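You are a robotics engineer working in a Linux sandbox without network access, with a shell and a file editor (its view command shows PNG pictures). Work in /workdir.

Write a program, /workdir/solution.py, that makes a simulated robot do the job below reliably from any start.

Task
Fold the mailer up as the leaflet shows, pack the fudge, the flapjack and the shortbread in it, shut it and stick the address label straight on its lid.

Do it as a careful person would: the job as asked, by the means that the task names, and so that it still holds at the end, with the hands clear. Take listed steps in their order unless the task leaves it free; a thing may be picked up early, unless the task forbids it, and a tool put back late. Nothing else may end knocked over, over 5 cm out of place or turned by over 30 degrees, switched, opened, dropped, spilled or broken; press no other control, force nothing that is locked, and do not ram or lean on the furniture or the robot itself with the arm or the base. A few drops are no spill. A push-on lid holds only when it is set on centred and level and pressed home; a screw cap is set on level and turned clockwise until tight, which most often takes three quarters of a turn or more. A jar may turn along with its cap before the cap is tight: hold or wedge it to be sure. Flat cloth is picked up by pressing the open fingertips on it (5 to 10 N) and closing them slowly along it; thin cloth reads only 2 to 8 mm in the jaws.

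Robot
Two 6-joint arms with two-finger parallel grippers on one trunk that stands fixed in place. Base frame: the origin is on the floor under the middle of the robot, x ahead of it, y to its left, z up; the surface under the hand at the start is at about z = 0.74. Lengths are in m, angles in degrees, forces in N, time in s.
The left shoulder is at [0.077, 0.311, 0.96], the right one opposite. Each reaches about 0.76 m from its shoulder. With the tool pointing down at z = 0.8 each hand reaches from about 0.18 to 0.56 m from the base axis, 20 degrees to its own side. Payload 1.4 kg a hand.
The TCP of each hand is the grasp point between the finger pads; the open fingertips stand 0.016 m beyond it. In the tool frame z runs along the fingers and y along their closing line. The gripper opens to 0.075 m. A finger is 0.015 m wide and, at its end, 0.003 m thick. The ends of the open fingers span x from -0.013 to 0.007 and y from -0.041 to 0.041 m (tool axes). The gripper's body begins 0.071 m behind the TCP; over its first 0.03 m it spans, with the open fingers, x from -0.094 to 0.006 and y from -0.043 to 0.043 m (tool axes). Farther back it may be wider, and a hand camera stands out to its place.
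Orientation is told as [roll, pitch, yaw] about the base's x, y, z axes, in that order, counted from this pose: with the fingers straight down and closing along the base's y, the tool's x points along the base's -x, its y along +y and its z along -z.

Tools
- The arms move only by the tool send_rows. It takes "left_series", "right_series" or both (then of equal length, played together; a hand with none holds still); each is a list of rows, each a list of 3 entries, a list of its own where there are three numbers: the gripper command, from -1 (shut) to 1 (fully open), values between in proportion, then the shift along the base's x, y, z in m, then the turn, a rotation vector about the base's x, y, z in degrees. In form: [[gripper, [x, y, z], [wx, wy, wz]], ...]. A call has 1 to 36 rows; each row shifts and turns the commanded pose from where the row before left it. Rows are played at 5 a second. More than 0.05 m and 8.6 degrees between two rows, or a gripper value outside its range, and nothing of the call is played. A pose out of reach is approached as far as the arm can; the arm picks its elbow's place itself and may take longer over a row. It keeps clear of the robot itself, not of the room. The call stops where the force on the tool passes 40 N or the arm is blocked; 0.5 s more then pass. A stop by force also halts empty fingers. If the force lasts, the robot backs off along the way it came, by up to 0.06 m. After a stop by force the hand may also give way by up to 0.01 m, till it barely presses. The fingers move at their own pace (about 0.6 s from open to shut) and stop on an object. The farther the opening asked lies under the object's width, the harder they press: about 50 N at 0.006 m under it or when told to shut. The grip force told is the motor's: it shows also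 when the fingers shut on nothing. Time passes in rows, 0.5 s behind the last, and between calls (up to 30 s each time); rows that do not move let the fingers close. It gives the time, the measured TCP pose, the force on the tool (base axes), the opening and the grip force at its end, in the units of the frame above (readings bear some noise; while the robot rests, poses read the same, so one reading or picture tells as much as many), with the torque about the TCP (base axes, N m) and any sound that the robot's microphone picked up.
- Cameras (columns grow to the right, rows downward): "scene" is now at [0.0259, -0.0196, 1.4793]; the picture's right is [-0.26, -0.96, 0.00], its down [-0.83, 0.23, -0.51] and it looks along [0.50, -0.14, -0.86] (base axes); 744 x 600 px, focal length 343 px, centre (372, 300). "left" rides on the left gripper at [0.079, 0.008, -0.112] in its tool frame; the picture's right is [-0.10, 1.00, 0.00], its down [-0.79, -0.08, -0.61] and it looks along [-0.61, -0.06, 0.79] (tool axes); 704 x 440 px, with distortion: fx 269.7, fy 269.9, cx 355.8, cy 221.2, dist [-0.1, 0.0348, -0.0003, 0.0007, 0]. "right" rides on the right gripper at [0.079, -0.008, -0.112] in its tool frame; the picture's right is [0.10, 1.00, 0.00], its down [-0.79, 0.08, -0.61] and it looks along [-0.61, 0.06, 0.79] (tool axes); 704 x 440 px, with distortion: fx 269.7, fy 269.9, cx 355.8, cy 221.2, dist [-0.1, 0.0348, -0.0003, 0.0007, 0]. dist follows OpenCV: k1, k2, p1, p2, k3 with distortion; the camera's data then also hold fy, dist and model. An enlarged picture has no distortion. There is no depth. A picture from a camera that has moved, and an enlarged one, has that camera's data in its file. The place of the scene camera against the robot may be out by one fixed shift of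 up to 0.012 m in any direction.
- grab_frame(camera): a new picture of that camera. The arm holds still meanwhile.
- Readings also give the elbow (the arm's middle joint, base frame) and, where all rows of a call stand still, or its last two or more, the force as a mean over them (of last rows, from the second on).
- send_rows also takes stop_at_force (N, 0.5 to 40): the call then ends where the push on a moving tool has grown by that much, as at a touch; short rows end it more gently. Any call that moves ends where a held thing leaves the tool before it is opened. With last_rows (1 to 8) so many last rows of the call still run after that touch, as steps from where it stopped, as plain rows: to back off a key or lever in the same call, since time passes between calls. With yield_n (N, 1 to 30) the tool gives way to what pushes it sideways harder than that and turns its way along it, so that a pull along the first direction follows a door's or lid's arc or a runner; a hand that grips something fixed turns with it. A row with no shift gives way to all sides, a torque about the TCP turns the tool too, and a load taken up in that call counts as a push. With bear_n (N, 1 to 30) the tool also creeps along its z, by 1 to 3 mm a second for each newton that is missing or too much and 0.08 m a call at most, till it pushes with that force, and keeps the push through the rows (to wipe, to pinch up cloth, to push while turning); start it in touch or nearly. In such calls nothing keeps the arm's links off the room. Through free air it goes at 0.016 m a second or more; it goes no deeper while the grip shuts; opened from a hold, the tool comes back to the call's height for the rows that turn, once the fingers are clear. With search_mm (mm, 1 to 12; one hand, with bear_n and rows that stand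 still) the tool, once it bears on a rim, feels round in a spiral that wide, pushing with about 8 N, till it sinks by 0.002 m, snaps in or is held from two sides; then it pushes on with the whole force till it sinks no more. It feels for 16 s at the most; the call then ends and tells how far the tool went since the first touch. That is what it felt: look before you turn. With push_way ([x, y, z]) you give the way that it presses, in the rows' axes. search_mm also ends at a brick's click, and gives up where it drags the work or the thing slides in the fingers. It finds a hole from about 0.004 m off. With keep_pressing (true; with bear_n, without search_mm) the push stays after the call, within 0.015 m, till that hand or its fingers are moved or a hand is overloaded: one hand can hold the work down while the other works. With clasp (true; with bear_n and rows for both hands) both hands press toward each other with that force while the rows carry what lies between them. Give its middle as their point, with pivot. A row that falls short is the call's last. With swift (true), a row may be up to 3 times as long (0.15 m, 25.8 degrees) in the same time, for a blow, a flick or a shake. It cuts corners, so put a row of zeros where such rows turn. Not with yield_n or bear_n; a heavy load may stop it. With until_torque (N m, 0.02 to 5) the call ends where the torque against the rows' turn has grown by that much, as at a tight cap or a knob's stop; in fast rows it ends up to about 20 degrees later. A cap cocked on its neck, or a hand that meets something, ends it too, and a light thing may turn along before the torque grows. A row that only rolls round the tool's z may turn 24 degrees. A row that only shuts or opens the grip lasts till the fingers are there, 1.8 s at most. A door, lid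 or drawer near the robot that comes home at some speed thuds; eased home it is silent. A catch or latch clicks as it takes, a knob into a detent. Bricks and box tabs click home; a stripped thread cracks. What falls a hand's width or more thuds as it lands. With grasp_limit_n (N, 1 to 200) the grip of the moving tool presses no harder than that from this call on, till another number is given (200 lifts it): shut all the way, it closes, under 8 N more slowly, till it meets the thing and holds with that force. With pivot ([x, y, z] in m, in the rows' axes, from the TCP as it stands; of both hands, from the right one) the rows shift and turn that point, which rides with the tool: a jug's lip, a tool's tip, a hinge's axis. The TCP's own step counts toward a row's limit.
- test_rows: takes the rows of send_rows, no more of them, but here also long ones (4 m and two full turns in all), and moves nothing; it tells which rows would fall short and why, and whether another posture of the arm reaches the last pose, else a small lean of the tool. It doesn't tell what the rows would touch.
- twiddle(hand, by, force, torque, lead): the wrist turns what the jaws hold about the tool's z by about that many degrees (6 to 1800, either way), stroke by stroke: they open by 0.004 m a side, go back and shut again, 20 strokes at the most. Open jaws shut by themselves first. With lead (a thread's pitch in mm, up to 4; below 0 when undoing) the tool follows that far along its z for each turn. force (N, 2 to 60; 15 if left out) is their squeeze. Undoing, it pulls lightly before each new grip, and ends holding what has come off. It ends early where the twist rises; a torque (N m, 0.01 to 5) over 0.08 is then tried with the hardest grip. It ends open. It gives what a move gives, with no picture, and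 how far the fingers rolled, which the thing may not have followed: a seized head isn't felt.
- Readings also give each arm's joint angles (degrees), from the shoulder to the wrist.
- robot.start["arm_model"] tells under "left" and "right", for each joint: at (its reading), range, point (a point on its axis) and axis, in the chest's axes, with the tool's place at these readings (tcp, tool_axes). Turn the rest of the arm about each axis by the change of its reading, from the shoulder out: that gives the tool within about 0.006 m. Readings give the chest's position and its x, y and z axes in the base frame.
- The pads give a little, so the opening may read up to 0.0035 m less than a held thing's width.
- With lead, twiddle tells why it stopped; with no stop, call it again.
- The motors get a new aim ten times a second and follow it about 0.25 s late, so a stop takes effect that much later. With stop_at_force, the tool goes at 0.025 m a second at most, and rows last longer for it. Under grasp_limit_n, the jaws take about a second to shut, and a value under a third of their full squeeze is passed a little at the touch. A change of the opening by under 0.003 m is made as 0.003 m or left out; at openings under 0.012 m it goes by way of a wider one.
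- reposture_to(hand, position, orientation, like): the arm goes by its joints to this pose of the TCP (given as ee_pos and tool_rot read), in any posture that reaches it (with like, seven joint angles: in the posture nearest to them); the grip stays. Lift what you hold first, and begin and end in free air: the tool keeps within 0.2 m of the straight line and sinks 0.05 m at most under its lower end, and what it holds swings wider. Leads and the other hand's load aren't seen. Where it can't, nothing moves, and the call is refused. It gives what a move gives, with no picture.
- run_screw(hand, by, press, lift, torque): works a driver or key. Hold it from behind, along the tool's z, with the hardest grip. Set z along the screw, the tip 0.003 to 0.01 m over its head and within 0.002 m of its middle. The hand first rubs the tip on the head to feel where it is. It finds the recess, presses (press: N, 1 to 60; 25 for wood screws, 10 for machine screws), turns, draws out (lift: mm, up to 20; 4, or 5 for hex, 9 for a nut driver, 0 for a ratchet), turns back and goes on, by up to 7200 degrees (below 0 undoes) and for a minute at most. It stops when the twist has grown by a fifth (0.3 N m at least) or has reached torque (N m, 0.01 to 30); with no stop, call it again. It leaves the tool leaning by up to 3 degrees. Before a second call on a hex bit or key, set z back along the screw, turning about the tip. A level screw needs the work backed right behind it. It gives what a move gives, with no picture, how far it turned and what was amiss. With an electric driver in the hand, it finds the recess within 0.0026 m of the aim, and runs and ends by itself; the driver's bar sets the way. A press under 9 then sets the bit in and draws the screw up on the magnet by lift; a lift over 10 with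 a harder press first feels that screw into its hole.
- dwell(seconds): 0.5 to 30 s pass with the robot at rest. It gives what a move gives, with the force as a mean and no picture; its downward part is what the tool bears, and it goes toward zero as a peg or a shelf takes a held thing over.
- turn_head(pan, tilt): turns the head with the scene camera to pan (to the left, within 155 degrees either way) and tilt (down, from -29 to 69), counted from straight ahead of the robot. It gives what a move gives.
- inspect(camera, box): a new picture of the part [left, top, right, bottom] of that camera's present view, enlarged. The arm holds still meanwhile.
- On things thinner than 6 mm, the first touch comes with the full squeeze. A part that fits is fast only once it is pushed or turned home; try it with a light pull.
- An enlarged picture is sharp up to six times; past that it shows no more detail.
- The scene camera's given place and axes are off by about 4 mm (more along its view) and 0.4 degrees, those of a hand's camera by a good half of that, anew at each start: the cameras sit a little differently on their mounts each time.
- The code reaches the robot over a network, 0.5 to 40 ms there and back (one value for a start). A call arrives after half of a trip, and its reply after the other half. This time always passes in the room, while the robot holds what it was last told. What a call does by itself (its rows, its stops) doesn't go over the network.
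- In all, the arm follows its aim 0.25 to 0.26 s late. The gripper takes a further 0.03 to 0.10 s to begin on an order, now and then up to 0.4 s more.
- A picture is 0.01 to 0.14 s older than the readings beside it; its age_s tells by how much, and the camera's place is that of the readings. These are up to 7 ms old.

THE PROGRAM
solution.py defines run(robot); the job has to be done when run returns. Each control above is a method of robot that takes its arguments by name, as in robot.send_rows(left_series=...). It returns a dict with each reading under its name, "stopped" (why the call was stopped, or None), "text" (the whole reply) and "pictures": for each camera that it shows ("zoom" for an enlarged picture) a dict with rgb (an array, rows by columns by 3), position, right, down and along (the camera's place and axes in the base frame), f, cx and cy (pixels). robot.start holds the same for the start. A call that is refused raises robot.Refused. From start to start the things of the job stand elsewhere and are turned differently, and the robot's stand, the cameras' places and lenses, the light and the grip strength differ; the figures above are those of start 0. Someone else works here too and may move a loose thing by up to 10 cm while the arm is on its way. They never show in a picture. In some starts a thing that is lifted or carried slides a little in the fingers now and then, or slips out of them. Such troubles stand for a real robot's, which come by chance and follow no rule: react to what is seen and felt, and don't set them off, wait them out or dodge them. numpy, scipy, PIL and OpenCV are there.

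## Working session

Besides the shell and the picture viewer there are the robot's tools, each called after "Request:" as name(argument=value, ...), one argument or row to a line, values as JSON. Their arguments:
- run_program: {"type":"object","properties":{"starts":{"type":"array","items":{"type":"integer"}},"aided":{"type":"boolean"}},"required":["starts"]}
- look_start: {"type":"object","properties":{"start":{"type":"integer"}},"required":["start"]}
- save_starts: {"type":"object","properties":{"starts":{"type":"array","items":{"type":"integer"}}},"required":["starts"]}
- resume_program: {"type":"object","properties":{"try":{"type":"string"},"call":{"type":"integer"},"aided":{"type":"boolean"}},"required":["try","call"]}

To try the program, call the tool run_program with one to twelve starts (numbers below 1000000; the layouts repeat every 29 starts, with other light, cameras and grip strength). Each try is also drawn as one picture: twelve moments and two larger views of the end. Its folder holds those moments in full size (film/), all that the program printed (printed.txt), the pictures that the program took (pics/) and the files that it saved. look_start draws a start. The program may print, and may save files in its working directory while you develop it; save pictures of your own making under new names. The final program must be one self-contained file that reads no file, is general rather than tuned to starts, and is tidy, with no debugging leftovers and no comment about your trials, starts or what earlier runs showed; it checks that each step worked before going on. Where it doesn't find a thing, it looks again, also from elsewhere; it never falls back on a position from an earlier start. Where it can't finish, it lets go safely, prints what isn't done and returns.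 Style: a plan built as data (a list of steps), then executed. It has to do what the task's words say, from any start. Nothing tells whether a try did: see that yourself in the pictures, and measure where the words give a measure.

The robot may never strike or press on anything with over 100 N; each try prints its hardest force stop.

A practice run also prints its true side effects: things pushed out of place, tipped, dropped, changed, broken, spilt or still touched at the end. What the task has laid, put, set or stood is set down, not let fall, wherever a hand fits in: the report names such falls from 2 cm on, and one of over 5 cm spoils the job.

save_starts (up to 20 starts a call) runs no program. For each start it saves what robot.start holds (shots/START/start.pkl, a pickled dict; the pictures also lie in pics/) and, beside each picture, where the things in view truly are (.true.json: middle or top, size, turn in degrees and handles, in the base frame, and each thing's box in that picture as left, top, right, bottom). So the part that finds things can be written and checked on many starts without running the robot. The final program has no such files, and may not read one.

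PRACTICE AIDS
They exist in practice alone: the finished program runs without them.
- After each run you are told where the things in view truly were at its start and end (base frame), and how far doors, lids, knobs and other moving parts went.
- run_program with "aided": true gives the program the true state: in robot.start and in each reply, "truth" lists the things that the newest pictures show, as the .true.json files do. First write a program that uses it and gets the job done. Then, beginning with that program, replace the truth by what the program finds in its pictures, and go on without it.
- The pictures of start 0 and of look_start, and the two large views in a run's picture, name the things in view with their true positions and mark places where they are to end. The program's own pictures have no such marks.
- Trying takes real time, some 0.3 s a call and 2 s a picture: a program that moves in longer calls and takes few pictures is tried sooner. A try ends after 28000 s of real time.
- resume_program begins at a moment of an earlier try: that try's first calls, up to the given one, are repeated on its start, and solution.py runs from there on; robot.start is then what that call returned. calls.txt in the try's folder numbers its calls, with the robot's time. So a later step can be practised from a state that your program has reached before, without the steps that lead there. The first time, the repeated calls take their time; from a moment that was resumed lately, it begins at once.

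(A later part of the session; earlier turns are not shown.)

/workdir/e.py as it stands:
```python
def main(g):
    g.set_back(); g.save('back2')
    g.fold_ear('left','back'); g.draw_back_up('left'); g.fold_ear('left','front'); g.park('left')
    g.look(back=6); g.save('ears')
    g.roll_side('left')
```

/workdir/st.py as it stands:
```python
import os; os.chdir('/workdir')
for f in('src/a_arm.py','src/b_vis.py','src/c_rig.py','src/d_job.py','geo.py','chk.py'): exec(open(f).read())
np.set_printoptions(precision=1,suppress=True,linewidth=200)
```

```bash
cd /workdir; ls; wc -l src/*.py e.py mock.py chk.py st.py
```

```text
chk.py
d.py
dry.py
e.py
fitarm.py
fitbody.py
geo.py
kin.py
lay.py
lg
lib0.py
lib1.py
mk
mock.py
mont.py
ops.py
pics
rect.py
runs
shots
solution.py
spheres.npy
src
st.py
start0
t1.py
t2.py
t3.py
t4.py
t5.py
tail.py
vis.py
vt.py
  176 src/a_arm.py
  250 src/b_vis.py
  209 src/c_rig.py
  220 src/d_job.py
   78 src/dev.py
    5 e.py
   47 mock.py
   53 chk.py
    3 st.py
 1041 total
```

```bash
cd /workdir; cat src/a_arm.py src/c_rig.py
```

```text
"""Folds a roll-end mailer, packs three sweets in it, shuts it and labels it.

Lengths are in mm, angles in degrees, forces in N. The mailer's own frame has its origin under the
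middle of its base, X to the right, Y toward the lid and Z up.
"""
import copy
import re
from collections import namedtuple

import cv2
import numpy as np
from scipy.spatial.transform import Rotation

X, Y, Z = np.eye(3)
SIDE = {'left': -1, 'right': 1}
OTHER = {'left': 'right', 'right': 'left'}


class Trouble(Exception):
    """A step did not work."""


def V(*values):
    return np.array(values, float)


def sin(degrees):
    return np.sin(np.radians(degrees))


def cos(degrees):
    return np.cos(np.radians(degrees))


def atan(y, x):
    return np.degrees(np.arctan2(y, x))


def norm(v):
    return float(np.linalg.norm(v))


def unit(v):
    return np.asarray(v, float) / norm(v)


def cross(a, b):
    return V(a[1] * b[2] - a[2] * b[1], a[2] * b[0] - a[0] * b[2], a[0] * b[1] - a[1] * b[0])


def spin(axis, degrees):
    k = np.array([[0, -axis[2], axis[1]], [axis[2], 0, -axis[0]], [-axis[1], axis[0], 0]])
    return np.eye(3) + sin(degrees) * k + (1 - cos(degrees)) * k @ k


def Rw(vector):
    return Rotation.from_rotvec(vector, degrees=True).as_matrix()


def wof(R):
    return Rotation.from_matrix(R).as_rotvec(degrees=True)


def axes(z, x):
    """Tool axes with the fingers along z and the hand's camera toward x."""
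    z = unit(z)
    x = unit(x - z * (x @ z))
    return np.c_[x, cross(z, x), z]


# ---------------------------------------------------------------- the arms
UPPER_ARM, FOREARM, WRIST, HAND, HAND_OFFSET = 264, 252.2, 73.9, 166.1, 44.7
JOINT_RANGE = np.array([[-148, 173], [-88, 118], [2, 175], [-88, 88], [2, 178], [-118, 118]])
SERVO = V(80, 80, 80, 20, 10, 10) * 1e3 * np.pi / 180      # N mm for each degree of lag
GEARS = V(40, 40, 40, 2.5, 2.5, 2.5) * 1e3                 # N mm for each degree that the motors do not read
TIP = V(-2, 0, 16)
OPEN = 75


def arm_shape(hand, p, R):
    """Joint angles, spare reach, and a point and an axis for each joint, with the TCP at p."""
    s, z = SIDE[hand], R[:, 2]
    root, knuckle = V(60, -300 * s, 960), p - z * HAND - R[:, 0] * HAND_OFFSET
    pan = atan(knuckle[1] - root[1], knuckle[0] - root[0])
    ahead, left = V(cos(pan), sin(pan), 0), V(-sin(pan), cos(pan), 0)
    u = unit(z - left * (z @ left))
    shoulder, wrist = root + 20 * ahead, knuckle - u * WRIST
    r, height = (wrist - shoulder) @ ahead, wrist[2] - shoulder[2]
    spare = UPPER_ARM + FOREARM - np.hypot(r, height)
    span = min(np.hypot(r, height), UPPER_ARM + FOREARM - 1e-3)
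    rise = atan(height, r) + np.degrees(np.arccos(np.clip((UPPER_ARM ** 2 + span ** 2 - FOREARM ** 2) / (2 * UPPER_ARM * span), -1, 1)))
    elbow = shoulder + UPPER_ARM * (ahead * cos(rise) + Z * sin(rise))
    dip = atan(elbow[2] - wrist[2], (wrist - elbow) @ ahead)
    k = cross(u, left)
    joints = V(s * pan, 90 - rise, 13.8 + rise + dip, atan(-u[2], u @ ahead) - dip - 13.76,
               90 - s * np.degrees(np.arcsin(np.clip(z @ left, -1, 1))), s * atan(R[:, 0] @ cross(k, z), -R[:, 0] @ k))
    return joints, spare, np.array([root, shoulder, elbow, wrist, knuckle, knuckle]), np.array([Z, left, left, left, k, z])


def jacobian(hand, p, R, point):
    """Shift of the point and turn of the tool for a degree of each joint."""
    _, _, points, directions = arm_shape(hand, p, R)
    return np.r_[np.cross(directions, point - points).T * np.pi / 180, directions.T]


def bent(hand, p, R, change):
    """The pose after each joint has turned by so many degrees."""
    _, _, points, directions = arm_shape(hand, p, R)
    for point, direction, angle in reversed(list(zip(points, directions, change))):
        turn = spin(direction, angle)
        p, R = point + turn @ (p - point), turn @ R
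    return p, R


class Aim(namedtuple('Aim', 'point R width at force', defaults=(0, TIP, np.zeros(3)))):
    """The tool's point `at` is to lie at `point`, with axes R and that opening, and to push with `force`."""

    def tcp(self):
        return self.point - self.R @ self.at

    def about(self, at):
        return self._replace(point=self.tcp() + self.R @ at, at=at)

    def moved(self, by, **changes):
        return self._replace(point=self.point + by, **changes)

    def toward(self, other, u):
        start = self.about(other.at)
        return Aim(start.point + u * (other.point - start.point), Rw(u * wof(other.R @ self.R.T)) @ self.R,
                   self.width + u * (other.width - self.width), other.at, self.force + u * (other.force - self.force))


class Arm:
    """Keeps apart where a hand truly is, what its motors read and what they are told."""

    def __init__(self, hand, reading):
        self.hand = hand
        self.offsets, self.mount, self.trim = np.zeros(6), np.zeros(6), np.zeros(6)
        self.aim = Aim(np.zeros(3), np.eye(3), reading[hand + '_gripper_width'] * 1e3)
        self.take(reading)
        self.restart()

    def take(self, reading):
        turn = Rotation.from_euler('xyz', reading[self.hand + '_tool_rot'], degrees=True).as_matrix()
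        self.read = np.array(reading[self.hand + '_ee_pos']) * 1e3, turn @ np.diag([-1., 1, -1])
        self.width = reading[self.hand + '_gripper_width'] * 1e3
        self.force = np.array(reading[self.hand + '_force'])

    def restart(self):
        self.told, self.trim = self.read, np.zeros(6)
        self.aim = self.aim._replace(force=np.zeros(3))
        self.aim = self.now()

    def torques(self, aim):
        return jacobian(self.hand, aim.tcp(), aim.R, aim.point)[:3].T @ aim.force * 180 / np.pi

    def now(self, at=None):
        """Where the hand truly is."""
        at = self.aim.at if at is None else at
        load = self.torques(self.aim) / GEARS if self.aim.force.any() else 0
        p, R = bent(self.hand, *self.read, self.offsets - load)
        return self.aim._replace(point=p + R @ at, R=R, at=at)

    def order(self, aim):
        """The pose to tell the motors, so that the hand truly meets the aim and pushes as it says."""
        return bent(self.hand, aim.tcp(), aim.R, self.trim - self.offsets + self.torques(aim) * (1 / SERVO + 1 / GEARS))

    def miss(self):
        now = self.now()
        return np.r_[self.aim.point - now.point, wof(self.aim.R @ now.R.T)]

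    def retrim(self):
        J = jacobian(self.hand, self.aim.tcp(), self.aim.R, self.aim.point) * V(1, 1, 1, 3, 3, 3)[:, None]
        self.trim = np.clip(self.trim + .8 * np.linalg.solve(J.T @ J + .2 * np.eye(6), J.T @ (self.miss() * V(1, 1, 1, 3, 3, 3))), -4, 4)


class Frame:
    """The frame of a panel of the mailer: as the mailer's own while all lies flat, and folded along with the panel."""

    def __init__(self, box, panel='base'):
        self.R, middle = (each[NAMES.index(panel)] for each in place_panels(box))
        self.origin = middle - self.R[:, 2] * CARD / 2

    def out(self, aim):
        return aim._replace(point=self.origin + self.R @ aim.point, R=self.R @ aim.R, force=self.R @ aim.force)

    def into(self, aim):
        return aim._replace(point=(aim.point - self.origin) @ self.R, R=self.R.T @ aim.R, force=aim.force @ self.R)


ROOM = Frame(dict(FLAT, x=0, y=0, yaw=-90))
# Hand poses for calibration: distance ahead, distance aside, height, lean aside, lean ahead, roll.
LOOKOUTS = ((410, 110, 145, 40, 10, 235), (340, 155, 125, 35, -20, 215), (420, 130, 130, -10, -10, 190),
            (385, 185, 130, 40, 10, 100), (310, 150, 145, 10, -25, 65))


class Rig:
    """Moves the hands and keeps track of the mailer."""

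    def __init__(self, robot):
        self.robot = robot
        self.arm = {hand: Arm(hand, robot.start) for hand in SIDE}
        self.box, self.overview, self.scene_shift, self.grips = None, None, np.zeros(6), {}

    @property
    def frame(self):
        return Frame(dict(self.box, z=0, roll=0, pitch=0))

    def on(self, panel, aim, **changes):
        """An aim at the flat blank, carried along with that panel."""
        return self.frame.into(Frame(dict(self.box, **changes), panel).out(aim))

    def aim(self, hand):
        return self.frame.into(self.arm[hand].aim)

    def now(self, hand, at=None):
        return self.frame.into(self.arm[hand].now(at))

    def reaches(self, hand, aim):
        joints, spare, _, _ = arm_shape(hand, *self.arm[hand].order(self.frame.out(aim)))
        return spare > 3 and (joints > JOINT_RANGE[:, 0] + 1).all() and (joints < JOINT_RANGE[:, 1] - 1).all()

    def take(self, reply):
        for arm in self.arm.values():
            arm.take(reply)
        return reply

    def move(self, paths, frame=None, step=35, turn=7, rest=0, **options):
        """Leads each hand through its aims, both in time with each other; step and turn are the most for one row."""
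        frame = frame or self.frame
        aims = {hand: [self.arm[hand].aim] for hand in paths}
        for k in range(max(map(len, paths.values()))):
            legs = {hand: (aims[hand][-1], frame.out(path[min(k, len(path) - 1)])) for hand, path in paths.items()}
            count = int(np.ceil(max(max(norm(b.point - a.about(b.at).point) / step, norm(wof(b.R @ a.R.T)) / turn, .1) for a, b in legs.values())))
            for hand, (a, b) in legs.items():
                aims[hand] += [a.toward(b, (j + 1) / count) for j in range(count)]
        queue = [dict(zip(aims, now)) for now in zip(*aims.values())][1:]
        queue += queue[-1:] * rest
        while queue:
            rows, done = self.rows(queue)
            reply = self.take(self.robot.send_rows(**{hand + '_series': [row[hand] for row in rows] for hand in queue[0]}, **options))
            stop = reply['stopped'] or ('out of reach' in reply['text'] and 'out of reach')
            if stop:
                row = re.search(r'row (\d+)', reply['text'])
                done = done[:int(row.group(1)) if row else 1]
            for hand, arm in self.arm.items():
                arm.aim = queue[done[-1]].get(hand, arm.aim)
                arm.told = arm.read if stop else arm.order(arm.aim) if hand in queue[0] else arm.told
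            queue = queue[done[-1] + 1:]
            if stop and 'left the tool' not in stop:
                for arm in self.arm.values():
                    arm.restart()
                raise Trouble('the arm was stopped: ' + stop)

    def rows(self, queue):
        """The rows of one call that lead through the first aims of the queue, and the aim that each row leads to."""
        told, rows, done = {hand: self.arm[hand].told for hand in queue[0]}, [], []
        for k, aims in enumerate(queue):
            goal = {hand: self.arm[hand].order(aim) for hand, aim in aims.items()}
            steps = {hand: (goal[hand][0] - told[hand][0], wof(goal[hand][1] @ told[hand][1].T)) for hand in aims}
            parts = int(max(max(norm(shift) / 49, norm(swing) / 8.5) for shift, swing in steps.values())) + 1
            if len(rows) + parts > 36:
                break
            rows += [{hand: [float(np.clip(aims[hand].width / OPEN * 2 - 1, -1, 1)), (shift / parts / 1e3).tolist(), (swing / parts).tolist()]
                      for hand, (shift, swing) in steps.items()}] * parts
            done += [k] * parts
            told = goal
        return rows, done

    def settle(self, *hands, within=1.5):
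        """Takes out what the hands hang short of their aims."""
        for _ in range(3):
            off = [hand for hand in hands if norm(self.arm[hand].miss() * V(1, 1, 1, 2, 2, 2)) > within]
            if not off:
                return
            for hand in off:
                self.arm[hand].retrim()
            self.move({hand: [ROOM.into(self.arm[hand].aim)] for hand in off}, ROOM, rest=1)

    def insist(self, hand, way, within=3, most=8):
        """Pushes harder, or less hard, along that way till the hand is level with its aim."""
        extra = 0
        for _ in range(4):
            short = (self.aim(hand).point - self.now(hand).point) @ way
            more = np.clip(extra + short * (.25 + .25 * way[2] ** 2), -most, most) - extra
            if abs(short) < within or abs(more) < .3:
                break
            extra += more
            self.move({hand: [self.aim(hand)._replace(force=self.aim(hand).force + more * way)]}, rest=1)
        return abs(short) < within

    def attach(self, hand, panel):
        """Notes where the jaws have shut on an upright panel, and that the panel now lies between them."""
        held = Frame(self.box, panel)
        normal, now = held.R[:, 2] * V(1, 1, 0), self.arm[hand].now()
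        self.shift(normal * (held.into(now).point[2] - CARD / 2) / (normal @ normal) @ self.frame.R)
        self.grips[hand] = panel, Frame(self.box, panel).into(now._replace(R=self.arm[hand].aim.R))

    def carry(self, hand, **changes):
        return self.on(*self.grips[hand], **changes)

    def shift(self, by):
        self.box['x'], self.box['y'] = (self.frame.origin + self.frame.R @ by)[:2]

    def park(self, *hands):
        hands = hands or SIDE
        for hand in hands:
            self.arm[hand].trim = np.zeros(6)
        self.move({hand: [Aim(V(SIDE[hand] * 360, 290, 210), axes(-Z, V(SIDE[hand], -1, 0)))] for hand in hands}, ROOM)

    # ------------------------------------------------------------ looking
    def scene(self):
        self.overview = self.robot.grab_frame(camera='scene')['pictures']['scene']
        view = View(self.overview)
        view.move(self.scene_shift)
        return view

    def zoom(self, centre, radius):
        """An enlarged scene picture round that place of the base frame."""
        wide = View(self.overview)
        u, v = wide.project(centre)
        half = min(wide.f[0] * radius / ((centre - wide.eye) @ wide.R[2]), 290)
        u, v = np.clip(u, half * 1.24, wide.rgb.shape[1] - half * 1.24), np.clip(v, half, wide.rgb.shape[0] - half)
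        view = View(self.robot.inspect(camera='scene', box=[int(u - half * 1.24), int(v - half), int(u + half * 1.24), int(v + half)])['pictures']['zoom'])
        view.move(self.scene_shift)
        return view

    def hand_view(self, hand, corrected=True):
        view, arm = View(self.robot.grab_frame(camera=hand)['pictures'][hand]), self.arm[hand]
        if corrected:
            (p, R), now = arm.read, arm.now(np.zeros(3))
            view.eye = now.point + now.R @ ((view.eye - p) @ R + arm.mount[:3])
            view.R = view.R @ R @ Rw(arm.mount[3:]).T @ now.R.T
        return view

    def find_blank(self, **slack):
        box = search_blank(self.scene())
        view = self.zoom(Frame(box).out(Aim(V(0, 80, 0), np.eye(3))).point, 290)
        box, shift, share, _ = fit(view, box, dict(x=20, y=20, yaw=4, **slack), (12, 8, 5, 3, 1.5, 1.2))
        if share < .45:
            raise Trouble('the flat mailer is not to be seen')
        self.box, self.scene_shift = box, self.scene_shift + shift

    def look(self, guesses=({},), **slack):
        """Brings the mailer's place and the named angles up to date from the scene camera, by the guess that fits best."""
        view = self.zoom(self.frame.origin + self.frame.R @ V(0, 40, 70), 250)
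        fits = [fit(view, dict(self.box, **guess), {'x': 10, 'y': 10, 'yaw': 3, **slack}, (12, 8, 5, 3, 1.5, 1.2)) for guess in guesses]
        self.box, _, share, doubt = max(fits, key=lambda each: each[2])
        return share

    def wait(self, seconds):
        self.take(self.robot.dwell(seconds=seconds))

    def calibrate(self):
        """Learns each joint's reading error, and where the cameras sit, from hand pictures of the flat mailer."""
        weights, lines, values = V(1, 1, 1, 5, 5, 5), [], []
        centre = V(self.box['x'], self.box['y'], TABLE)
        for ahead, aside, height, lean, pitch, roll in LOOKOUTS:
            self.move({hand: [Aim(V(s * aside - .7 * self.box['y'], ahead, height),
                                  spin(Y, s * lean) @ spin(X, -pitch) @ axes(-Z, V(s * sin(roll), cos(roll), 0)), at=np.zeros(3))]
                       for hand, s in SIDE.items()}, ROOM, rest=1)
            for k, hand in enumerate(SIDE):
                view, (p, R) = self.hand_view(hand, False), self.arm[hand].read
                _, shift, share, doubt = fit(view, self.box, dict(ex=10, ey=10, ez=8, wx=4, wy=4, wz=4), (24, 16, 10, 10, 6, 6, 3, 3, 1.5, 1.2))
                if share > .42 and max(doubt.values()) < 2.5:
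                    line = np.zeros((6, 27))
                    line[:, 12 * k:12 * k + 12] = np.c_[jacobian(hand, p, R, view.eye), np.kron(np.eye(2), R)]
                    line[:, 24:] = -np.c_[np.r_[X, 0, 0, 0], np.r_[Y, 0, 0, 0], np.r_[cross(Z, view.eye - centre) * np.pi / 180, Z]]
                    lines.append(line * weights[:, None])
                    values.append(shift * weights)
        A, b = np.array(lines), np.array(values)
        spread = np.r_[np.tile([.6, .6, .6, 3, 3, 3, 2.5, 2.5, 2.5, .25, .25, .25], 2), 10, 10, .4]
        if min(A[:, 0, 0].astype(bool).sum(), A[:, 0, 12].astype(bool).sum()) < 4:
            raise Trouble('the hand cameras did not see the mailer')
        x = np.linalg.solve(np.einsum('nij,nik->jk', A, A) + np.diag(spread ** -2.), np.einsum('nij,ni->j', A, b))
        if np.sqrt(np.mean((A @ x - b) ** 2)) > 1.6:
            raise Trouble('the hand pictures do not agree')
        for k, arm in enumerate(self.arm.values()):
            arm.offsets, arm.mount = x[12 * k:12 * k + 6], x[12 * k + 6:12 * k + 12]
            arm.aim = arm.now()
        eye = View(self.overview).eye + self.scene_shift[:3]
        self.scene_shift += np.r_[V(*x[24:26], 0) + cross(Z, eye - centre) * np.radians(x[26]), 0, 0, x[26]]
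        self.box.update(x=self.box['x'] + x[24], y=self.box['y'] + x[25], yaw=self.box['yaw'] + x[26])
```

```bash
cd /workdir; cat src/d_job.py src/dev.py e.py mk
```

```text
WORK_X = 368
WALL = 68.7


def finger(hand, width):
    """The tip of the finger that faces the lid, when the hand stands over the front wall with its camera outward."""
    return V(-2, -SIDE[hand] * (width / 2 + 1.5), 16)


class Job(Rig):
    def survey(self):
        self.park()
        self.take(self.robot.turn_head(pan=0, tilt=60))
        self.find_blank(ez=10, wx=.4, wy=.4)
        self.calibrate()
        self.park()
        self.find_blank()

    def square_up(self, y=None):
        """Drags the flat mailer, under two fingertips, to where both hands reach it."""
        goal = dict(x=WORK_X, y=self.box['y'] if y is None else y, yaw=-90)
        hand = 'left' if self.box['y'] + goal['y'] > 0 else 'right'
        s = SIDE[hand]
        on = Aim(V(s * 40, max(-60, 300 - min(self.box['x'], WORK_X)), CARD), axes(-Z, s * X), OPEN)
        there = self.frame.into(Frame(dict(FLAT, **goal)).out(on))
        drag = 5 * unit(there.point - on.point) * min(1, norm(there.point - on.point) / 10)
        self.move({hand: [on.moved(70 * Z), on.moved(15 * Z)]})
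        self.move({hand: [on, on._replace(force=-7 * Z), on._replace(force=-14 * Z)]}, step=10, rest=1)
        self.move({hand: [on._replace(force=drag - 14 * Z), there._replace(force=drag - 14 * Z)]}, step=12, turn=3, rest=1)
        self.move({hand: [there._replace(force=-14 * Z), there._replace(force=-7 * Z), there, there.moved(15 * Z), there.moved(80 * Z)]})
        self.park(hand)
        self.find_blank()

    def raise_front(self, hand='right'):
        """Pinches the front wall from its crease to its edge and tips it up, stroke by stroke."""
        s = SIDE[hand]
        upright = axes(-Z, s * X)

        def pinch(tilt, width, press=12, jaws=None):
            return Aim(V(s * 50, FRONT + 2.3, CARD), spin(X, -tilt) @ upright, width if jaws is None else jaws, finger(hand, width), -press * Z)

        self.move({hand: [pinch(-2, OPEN, 0).moved(70 * Z), pinch(-2, OPEN, 0).moved(14 * Z)]})
        self.settle(hand)
        self.move({hand: [pinch(-2, OPEN, 0), pinch(-2, OPEN, 7), pinch(-2, OPEN)]}, step=7, rest=1)
        angle = 0
        for _ in range(2):
            self.move({hand: [pinch(-2, WALL * cos(angle) + 1, jaws=0)]}, rest=4, grasp_limit_n=9)
            self.peek(hand)
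            span = self.arm[hand].width
            self.arm[hand].aim = self.arm[hand].aim._replace(width=0)
            self.move({hand: [pinch(50, span, jaws=0)]}, turn=5, rest=1)
            self.peek(hand)
            self.move({hand: [pinch(35, span, jaws=0), pinch(35, OPEN), pinch(35, OPEN), pinch(-2, OPEN)]})
            self.peek(hand)
            angle += 29
        self.move({hand: [pinch(0, w) for w in np.linspace(OPEN, CARD, 10)]}, rest=3, grasp_limit_n=25)
        self.peek(hand)
        self.move({hand: [pinch(0, CARD, 3, 0), pinch(20, CARD, 3, 0)]}, turn=5, rest=1)
        self.peek(hand)
        self.move({hand: [pinch(0, CARD, 3, 0), pinch(0, CARD, 0, 30), pinch(0, CARD, 0, 30), pinch(0, CARD, 0, 30).moved(100 * Z)]})
        self.park(hand)
        self.box['front'] = 88.
        self.look(front=20, fearL=5, fearR=5)

    def grip_front(self, hand, x=70, lean=25):
        """Sets one fingertip in the front crease and closes the other on the wall, which stands it upright."""
        s = SIDE[hand]
        R = spin(X, -3) @ spin(Y, s * lean) @ axes(-Z, s * X)

        def pinch(width, gap=0):
            return Aim(V(s * x, FRONT + 3 + gap, 10), R, width, finger(hand, max(width, CARD)))

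        wide = min(WALL * cos(self.box['front']) + 22, OPEN)
        self.move({hand: [pinch(wide, 5).moved(120 * Z), pinch(wide, 5).moved(65 * Z)]})
        self.move({hand: [pinch(wide, 5)] + [pinch(width) for width in np.arange(wide - 12, 4, -7)] + [pinch(0)]}, step=25, rest=2, grasp_limit_n=200)
        if not 1 < self.arm[hand].width < 5:
            raise Trouble('the front wall is not in the jaws')
        self.box['front'] = 93.
        self.attach(hand, 'front')
        self.box['front'] = 90.
        self.move({hand: [self.carry(hand)]})

    def slide(self, hand, by):
        """Draws the mailer over the table by its front wall."""
        start = self.carry(hand)
        self.move({hand: [start.moved(8 * Z), start.moved(by + 8 * Z), start.moved(by)]}, step=25, rest=1)
        self.shift((self.now(hand).point - start.point) * V(1, 1, 0))

    def fold_back(self, hand='right'):
        """Pins the back wall to the table, and swings the base over it by the front wall."""
        other, s = OTHER[hand], SIDE[hand]
        self.grip_front(hand, 70, 25)
        self.slide(hand, (308 - self.box['x']) * Y)

        def swing(up, wall, across, along):
            force = across * V(0, sin(up), cos(up)) + along * V(0, cos(up), -sin(up))
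            return self.carry(hand, pitch=-up, front=wall - up).moved(2 * BACK * V(0, 1 - cos(up), sin(up)), force=force)

        pin = Aim(V(-s * 70, BACK + 56, CARD), spin(X, -12) @ spin(Y, -s * 25) @ axes(-Z, -s * X))
        self.move({other: [pin.moved(90 * Z), pin.moved(15 * Z)]})
        self.move({other: [pin, pin._replace(force=-14 * Z)]}, step=8, rest=1)
        self.move({hand: [swing(up, 90 + up / 8, 2 + up / 30, 1) for up in (15, 30, 45, 60, 75, 93)]}, step=20, rest=1)
        self.insist(hand, Y)
        across = self.aim(hand).force[1]
        self.move({hand: [swing(93, 101, across, 12)]}, rest=1)
        self.peek()
        self.move({other: [pin, pin.moved(V(-s * 20, 10, 30)), pin.moved(V(-s * 120, 10, 130))]})
        self.move({hand: [swing(up, 102, across, along) for up, along in ((102, 10), (115, 7), (128, 5), (140, 5))]}, step=20, rest=1)
        self.wait(10)
        self.move({hand: [swing(up, 90 + up / 12, across, along) for up, across, along in ((125, 2.5, 3), (105, 1.5, 3), (85, 0, 2), (60, 0, 0), (40, 0, 0), (20, 0, 0), (0, 0, 0))]}, step=20, rest=1)
        self.box.update(back=65.)
        self.slide(hand, (WORK_X - self.box['x']) * Y)
        self.park(other)
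        self.look(back=6, lid=3, front=3, bearL=5, bearR=5)

    def let_go(self, hand, back=100):
        """Opens the jaws and draws them off along the fingers."""
        free = self.aim(hand)._replace(width=30, force=np.zeros(3))
        self.move({hand: [free]}, rest=1)
        self.move({hand: [free.moved(-back * free.R[:, 2])]})
        self.grips.pop(hand, None)

    def set_back(self, hand='left'):
        """Takes the back wall far past upright by its ear, and has the other hand press it nearly flat, so that it stays up."""
        s, other = SIDE[hand], OTHER[hand]
        grip = Aim(V(s * 126, BACK + 50, CARD / 2), axes(V(-s * cos(30), -sin(30), 0), -Y))

        def press(angle, force):
            aim = self.on('back', Aim(V(-s * 30, BACK + 62, -1), np.eye(3), force=force * Z), back=angle)
            return aim._replace(R=spin(Y, -s * 15) @ axes(-Z, -s * X), force=aim.force * V(1, .5, 1))

        self.slide(other, (400 - .4 * max(0, self.box['y']) - self.box['x']) * Y)
        astride = self.on('back', grip)._replace(width=40)
        outside = astride.moved(-60 * astride.R[:, 2])
        self.move({hand: [outside.moved(80 * Z), outside]})
        self.settle(hand)
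        self.move({hand: [astride, astride._replace(width=0)]}, step=15, rest=1, grasp_limit_n=200)
        self.let_go(other)
        self.park(other)
        held = self.on('back', grip, back=138)
        self.move({hand: [self.on('back', grip, back=angle)._replace(force=-7 * Z) for angle in (75, 90, 105, 120, 138)]}, turn=5)
        self.move({other: [press(135, 0).moved(V(-s * 150, 0, 150)), press(135, 0).moved(100 * Z), press(135, 0).moved(15 * Z)]})
        self.move({other: [press(135, 0), press(138, 13)], hand: [held]}, step=8, rest=1)
        self.let_go(hand, 50)
        self.move({other: [press(angle, force) for angle, force in ((146, 17), (153, 20), (160, 22))]}, step=6, rest=1)
        self.peek()
        self.wait(12)
        self.move({other: [press(angle, force) for angle, force in ((154, 15), (146, 12), (138, 9))]}, step=6, rest=1)
        self.move({hand: [held.moved(-50 * held.R[:, 2], width=40), held._replace(width=40), held]}, step=15, rest=1)
        self.move({other: [press(138, 0), press(138, 0).moved(100 * Z), press(138, 0).moved(V(-s * 150, 0, 150))]})
        self.park(other)
        self.move({hand: [self.on('back', grip, back=angle) for angle in (120, 105, 92)]}, rest=1)
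        self.let_go(hand, 60)
        self.box.update(back=88., front=40., bearR=-10.)
        self.look(back=6, lid=3, front=15, bearL=5, bearR=8)
        self.grip_front(other)
        self.slide(other, (380 - self.box['x']) * Y)
        self.look(back=6, lid=3, bearL=5, bearR=5)

    def fold_ear(self, hand, wall):
        """Pushes an ear well past square with the shut fingers."""
        s, toward = SIDE[hand], 1 if wall == 'front' else -1
        name = wall[0] + 'ear' + 'LR'[s > 0]

        def push(angle, off=5, force=0):
            face = self.on(name, Aim(V(s * 140, -toward * (BACK + 32), -off), np.eye(3), force=force * Z), **{name: angle})
            if wall == 'front':
                return face._replace(R=spin(Y, s * 38) @ axes(-Z, s * X))
            return face._replace(R=spin(Z, -s * .4 * angle) @ spin(Y, s * 42) @ axes(-Z, -Y))

        start = push(0, 22)
        self.move({hand: [start.moved(V(s * 70, 0, 90)), start.moved(V(s * 30, 0, 30)), start]})
        self.move({hand: [push(angle, force=.5 + angle / 100) for angle in range(0, 150 if wall == "back" else 135, 12)]}, rest=1)
        self.wait(4)
        self.move({hand: [push(angle, off) for angle, off in ((130, 5), (110, 8), (90, 14), (80, 24))]})
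        self.move({hand: [self.aim(hand).moved(V(s * 50, -30 * (wall == 'back'), 70))]})
        self.box[name] = 80.

    def draw_back_up(self, hand):
        """Draws the back wall upright by its folded ear."""
        grip = Aim(V(SIDE[hand] * 97, BACK + 31, 33), axes(V(0, -cos(46), -sin(46)), Z))
        astride = self.on('back', grip, back=78).moved(SIDE[hand] * 4 * X, width=42)
        self.move({hand: [astride.moved(-70 * astride.R[:, 2]), astride]})
        self.move({hand: [self.on('back', grip, back=78)]}, rest=2, grasp_limit_n=200)
        self.move({hand: [self.on('back', grip, back=angle) for angle in (84, 96)]}, turn=4, rest=2)
        self.move({hand: [self.on('back', grip, back=88)]})
        self.let_go(hand, 70)

    def roll_side(self, hand):
        """Lifts a side wall, rolls it over the ears and squeezes its tabs into the slots."""
        s, other = SIDE[hand], OTHER[hand]

        def tip(x, z, lean, width=0, push=(0, 0), y=-20):
            R = spin(X, 15) @ spin(Y, s * lean) @ axes(-Z, -Y)
            return Aim(V(s * x, y, z), R, width, V(-2, np.sign(R[0, 1]) * -s * (width / 2 + 1.5), 16), V(-s * push[0], 0, push[1]))

        self.move({other: [self.carry(other, roll=-s * 7).moved(98 * sin(7) * Z)], hand: [tip(270, 90, 50)]})
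        self.move({hand: [tip(262, 12, 50), tip(226, 10, 50)]}, step=20)
        self.peek()
        self.move({hand: [tip(218, 50, 50)], other: [self.carry(other)]}, step=15)
        def astride(z, width, inward, down, lean=0):
            aim = tip(101, z, lean, width, (inward, -down))
            return aim._replace(at=aim.at * V(1, -1, 1) + np.sign(aim.at[1]) * 1.5 * Y)

        def braced(force):
            return [self.carry(other)._replace(force=s * force * X)]

        self.move({hand: [tip(185, 80, 48, 20, (1, 1)), tip(140, 98, 40, 50, (2.5, .5)), tip(92, 108, 25, 70, (4, 0)),
                          tip(68, 100, 18, 70, (5, -3)), tip(52, 84, 14, 66, (5, -6)), tip(50, 68, 12, 62, (4, -7))], other: braced(2)}, step=12, rest=1)
        self.peek()
        self.move({hand: [astride(54, 46, 8, 8, 8), astride(42, 40, 8, 10, 3)], other: braced(4)}, step=6, rest=1)
        self.peek()
        self.move({hand: [astride(28, 32, 8, 10, 2), astride(24, 20, 8, 7, 2)]}, step=6, rest=1)
        self.peek()
        self.move({hand: [astride(24, 9, 5, 5)._replace(width=0)]}, rest=3, grasp_limit_n=200)
        self.peek()
        self.move({hand: [astride(24, 9, 0, 12)._replace(width=0)], other: braced(0)}, rest=2)
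        self.move({hand: [astride(24, 9, 0, 0)._replace(width=0)]})
        self.let_go(hand, 80)
        self.peek()
import json, pickle, base64, traceback, time
np.set_printoptions(precision=1, suppress=True, linewidth=220)
LOG = open('log.txt', 'a')
def log(*a): print(*a, file=LOG, flush=True)
TN={'front':'front wall','back':'back wall','lid':'lid','flap':'tuck flap'}
for S_,s_ in(('R','right'),('L','left')):
    for a_,b_ in(('fear','front ear'),('bear','back ear'),('wing','lid wing'),('outer','outer wall'),('top','wall top'),('inner','inner wall')): TN[a_+S_]=s_+' '+b_
TR={'mailer '+v:k for k,v in TN.items()}
class Spy:
    def __init__(s, robot, n=0): s.r, s.n, s.start, s.Refused, s.T, s.last, s.said = robot, n, robot.start, robot.Refused, {}, None, ''
    def __getattr__(s, name):
        def call(**k):
            r = s.last = getattr(s.r, name)(**k); s.n += 1
            s.seen = r.get('truth') or []
            for x in s.seen: s.T[x['name']] = x
            if 'clock' in r: s.clock = r['clock']
            if r.get('stopped'): log(s.n, '  STOP', r['stopped'][:70])
            return r
        return call
    def truth(s):
        o = []
        for x in s.seen:
            if x['name'] == 'mailer': o.append('M(%d %d %d|%g t%g)' % (*(np.array(x['centre']) * 1e3 - [0, 0, 741]).round(), x['yaw'], x['tilt']))
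            elif 'now' in x and abs(x['now']) > 1.5: o.append('%s=%.0f' % (TR.get(x['name'], x['name']), x['now']))
        d = {x['name']: x for x in s.seen}
        if 'mailer back wall' not in d and 'mailer lid' in d and 'mailer' in d and abs(d['mailer lid']['now']) < 8:
            m = d['mailer']; v = (np.array(d['mailer lid']['centre']) - m['centre']) * 1e3
            o.append('back~%.0f' % atan(v[2], v @ spin(Z, m['yaw']) @ Y - BACK))
        return ' '.join(o)
def brief(b): return '(%.1f %.1f|%.1f) ' % (b['x'], b['y'], b['yaw']) + ' '.join('%s=%.0f' % (k, b[k]) for k in FLAT if abs(b[k]) > 1.5)
_fit = fit
def fit(view, box, slack, *a, **k):
    r = _fit(view, box, slack, *a, **k)
    if 'ex' not in slack: log('   fit', brief(r[0]), 'q%.2f' % r[2], ' '.join('%s~%.1f' % kv for kv in r[3].items() if kv[1] > 1.5))
    return r
class Dev(Job):
    quiet = False
    def move(s, paths, *a, **k):
        import sys
        f = sys._getframe(1); s.robot.r.tag = tag = '%s:%d' % (f.f_code.co_name, f.f_lineno)
        try: return Job.move(s, paths, *a, **k)
        finally:
            r = s.robot.last; M = s.frame.R if s.box else np.eye(3)
            extra = [l[:160] for l in r['text'].split('\n') if l and not l.startswith(('left_', 'right_', 'chest', 'head', 'stopped', 'clock', 'left joints', 'right joints'))]
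            o = []
            for h in paths:
                a = s.arm[h]; m = -a.miss()
                o.append(f"{h[0]} {m[:3] @ M}{m[3:] @ M} F{(a.force @ M).round().astype(int)} w{a.width:.1f}/{r[h + '_grasp_force']:.0f}")
                if LAG: o.append('lag%s' % np.round(arm_shape(h, *a.told)[0] - arm_shape(h, *a.read)[0], 2).tolist() + str(arm_shape(h, *a.read)[0].round().astype(int)))
            if tag.split(':')[0] not in ('park', 'calibrate') or extra or LAG: log(s.robot.n, '%.0fs' % r['clock'], tag, *o, *extra, s.robot.truth())
    def zoom(s, *a):
        v = Job.zoom(s, *a); log(s.robot.n, '  zoom', s.robot.truth()); return v
    def peek(s, cam='scene'):
        if cam == 'scene': s.zoom(s.frame.origin + s.frame.R @ V(0, 40, 40), 200)
        else: s.robot.grab_frame(camera=cam); log(s.robot.n, '  peek', s.robot.truth())
    def wait(s, t): Job.wait(s, t); log(s.robot.n, 'wait', t, s.robot.truth())
    def calibrate(s):
        Job.calibrate(s)
        log('cal', *[(a.offsets, a.mount) for a in s.arm.values()], s.scene_shift, brief(s.box))
    def save(s, name):
        d = {k: v for k, v in s.__dict__.items() if k not in ('robot', 'arm', 'overview')}
        d['arm'] = {h: dict(a.__dict__, aim=tuple(a.aim)) for h, a in s.arm.items()}
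        d['grips'] = {h: (p, tuple(a)) for h, (p, a) in s.grips.items()}
        d['overview'] = {k: v for k, v in s.overview.items() if k != 'rgb'}
        pickle.dump((s.robot.n, d), open('state_%s.pkl' % name, 'wb')); log('== saved', name, 'at call', s.robot.n, '%.0fs' % s.robot.clock)
    def load(s, blob):
        s.robot.n, d = pickle.loads(base64.b64decode(blob))
        for h, a in d.pop('arm').items(): s.arm[h].__dict__.update(a, aim=Aim(*a['aim']))
        s.__dict__.update(d); s.box = dict(FLAT, **s.box); s.grips = {h: (p, Aim(*a)) for h, (p, a) in s.grips.items()}; s.overview['rgb'] = np.zeros((600, 744, 3), np.uint8)
LAG = False
def run(robot):
    g = DEV(Spy(robot))
    try:
        if STATE: g.load(STATE)
        main(g)
    except Exception:
        import sys; e = sys.exc_info(); log('EXC', [(f.name, f.lineno) for f in traceback.extract_tb(e[2])], repr(e[1])); print(repr(e[1]))
DEV = Dev
def main(g):
    g.set_back(); g.save('back2')
    g.fold_ear('left','back'); g.draw_back_up('left'); g.fold_ear('left','front'); g.park('left')
    g.look(back=6); g.save('ears')
    g.roll_side('left')
#!/usr/bin/env python3
"""mk [RUN STATE]: builds the development solution.py, optionally from a saved state"""
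import sys,glob,base64,pickle
st=None
if len(sys.argv)>2:
    d=glob.glob(f'/workdir/runs/{sys.argv[1]}*/state_{sys.argv[2]}.pkl')[0]; b=open(d,'rb').read(); st=base64.b64encode(b).decode(); print('resume',d.split('/')[3],pickle.loads(b)[0])
open('/workdir/solution.py','w').write(''.join(open('/workdir/'+f).read() for f in('src/a_arm.py','src/b_vis.py','src/c_rig.py','src/d_job.py','src/dev.py','e.py'))+'\nSTATE=%r\n'%st)
```

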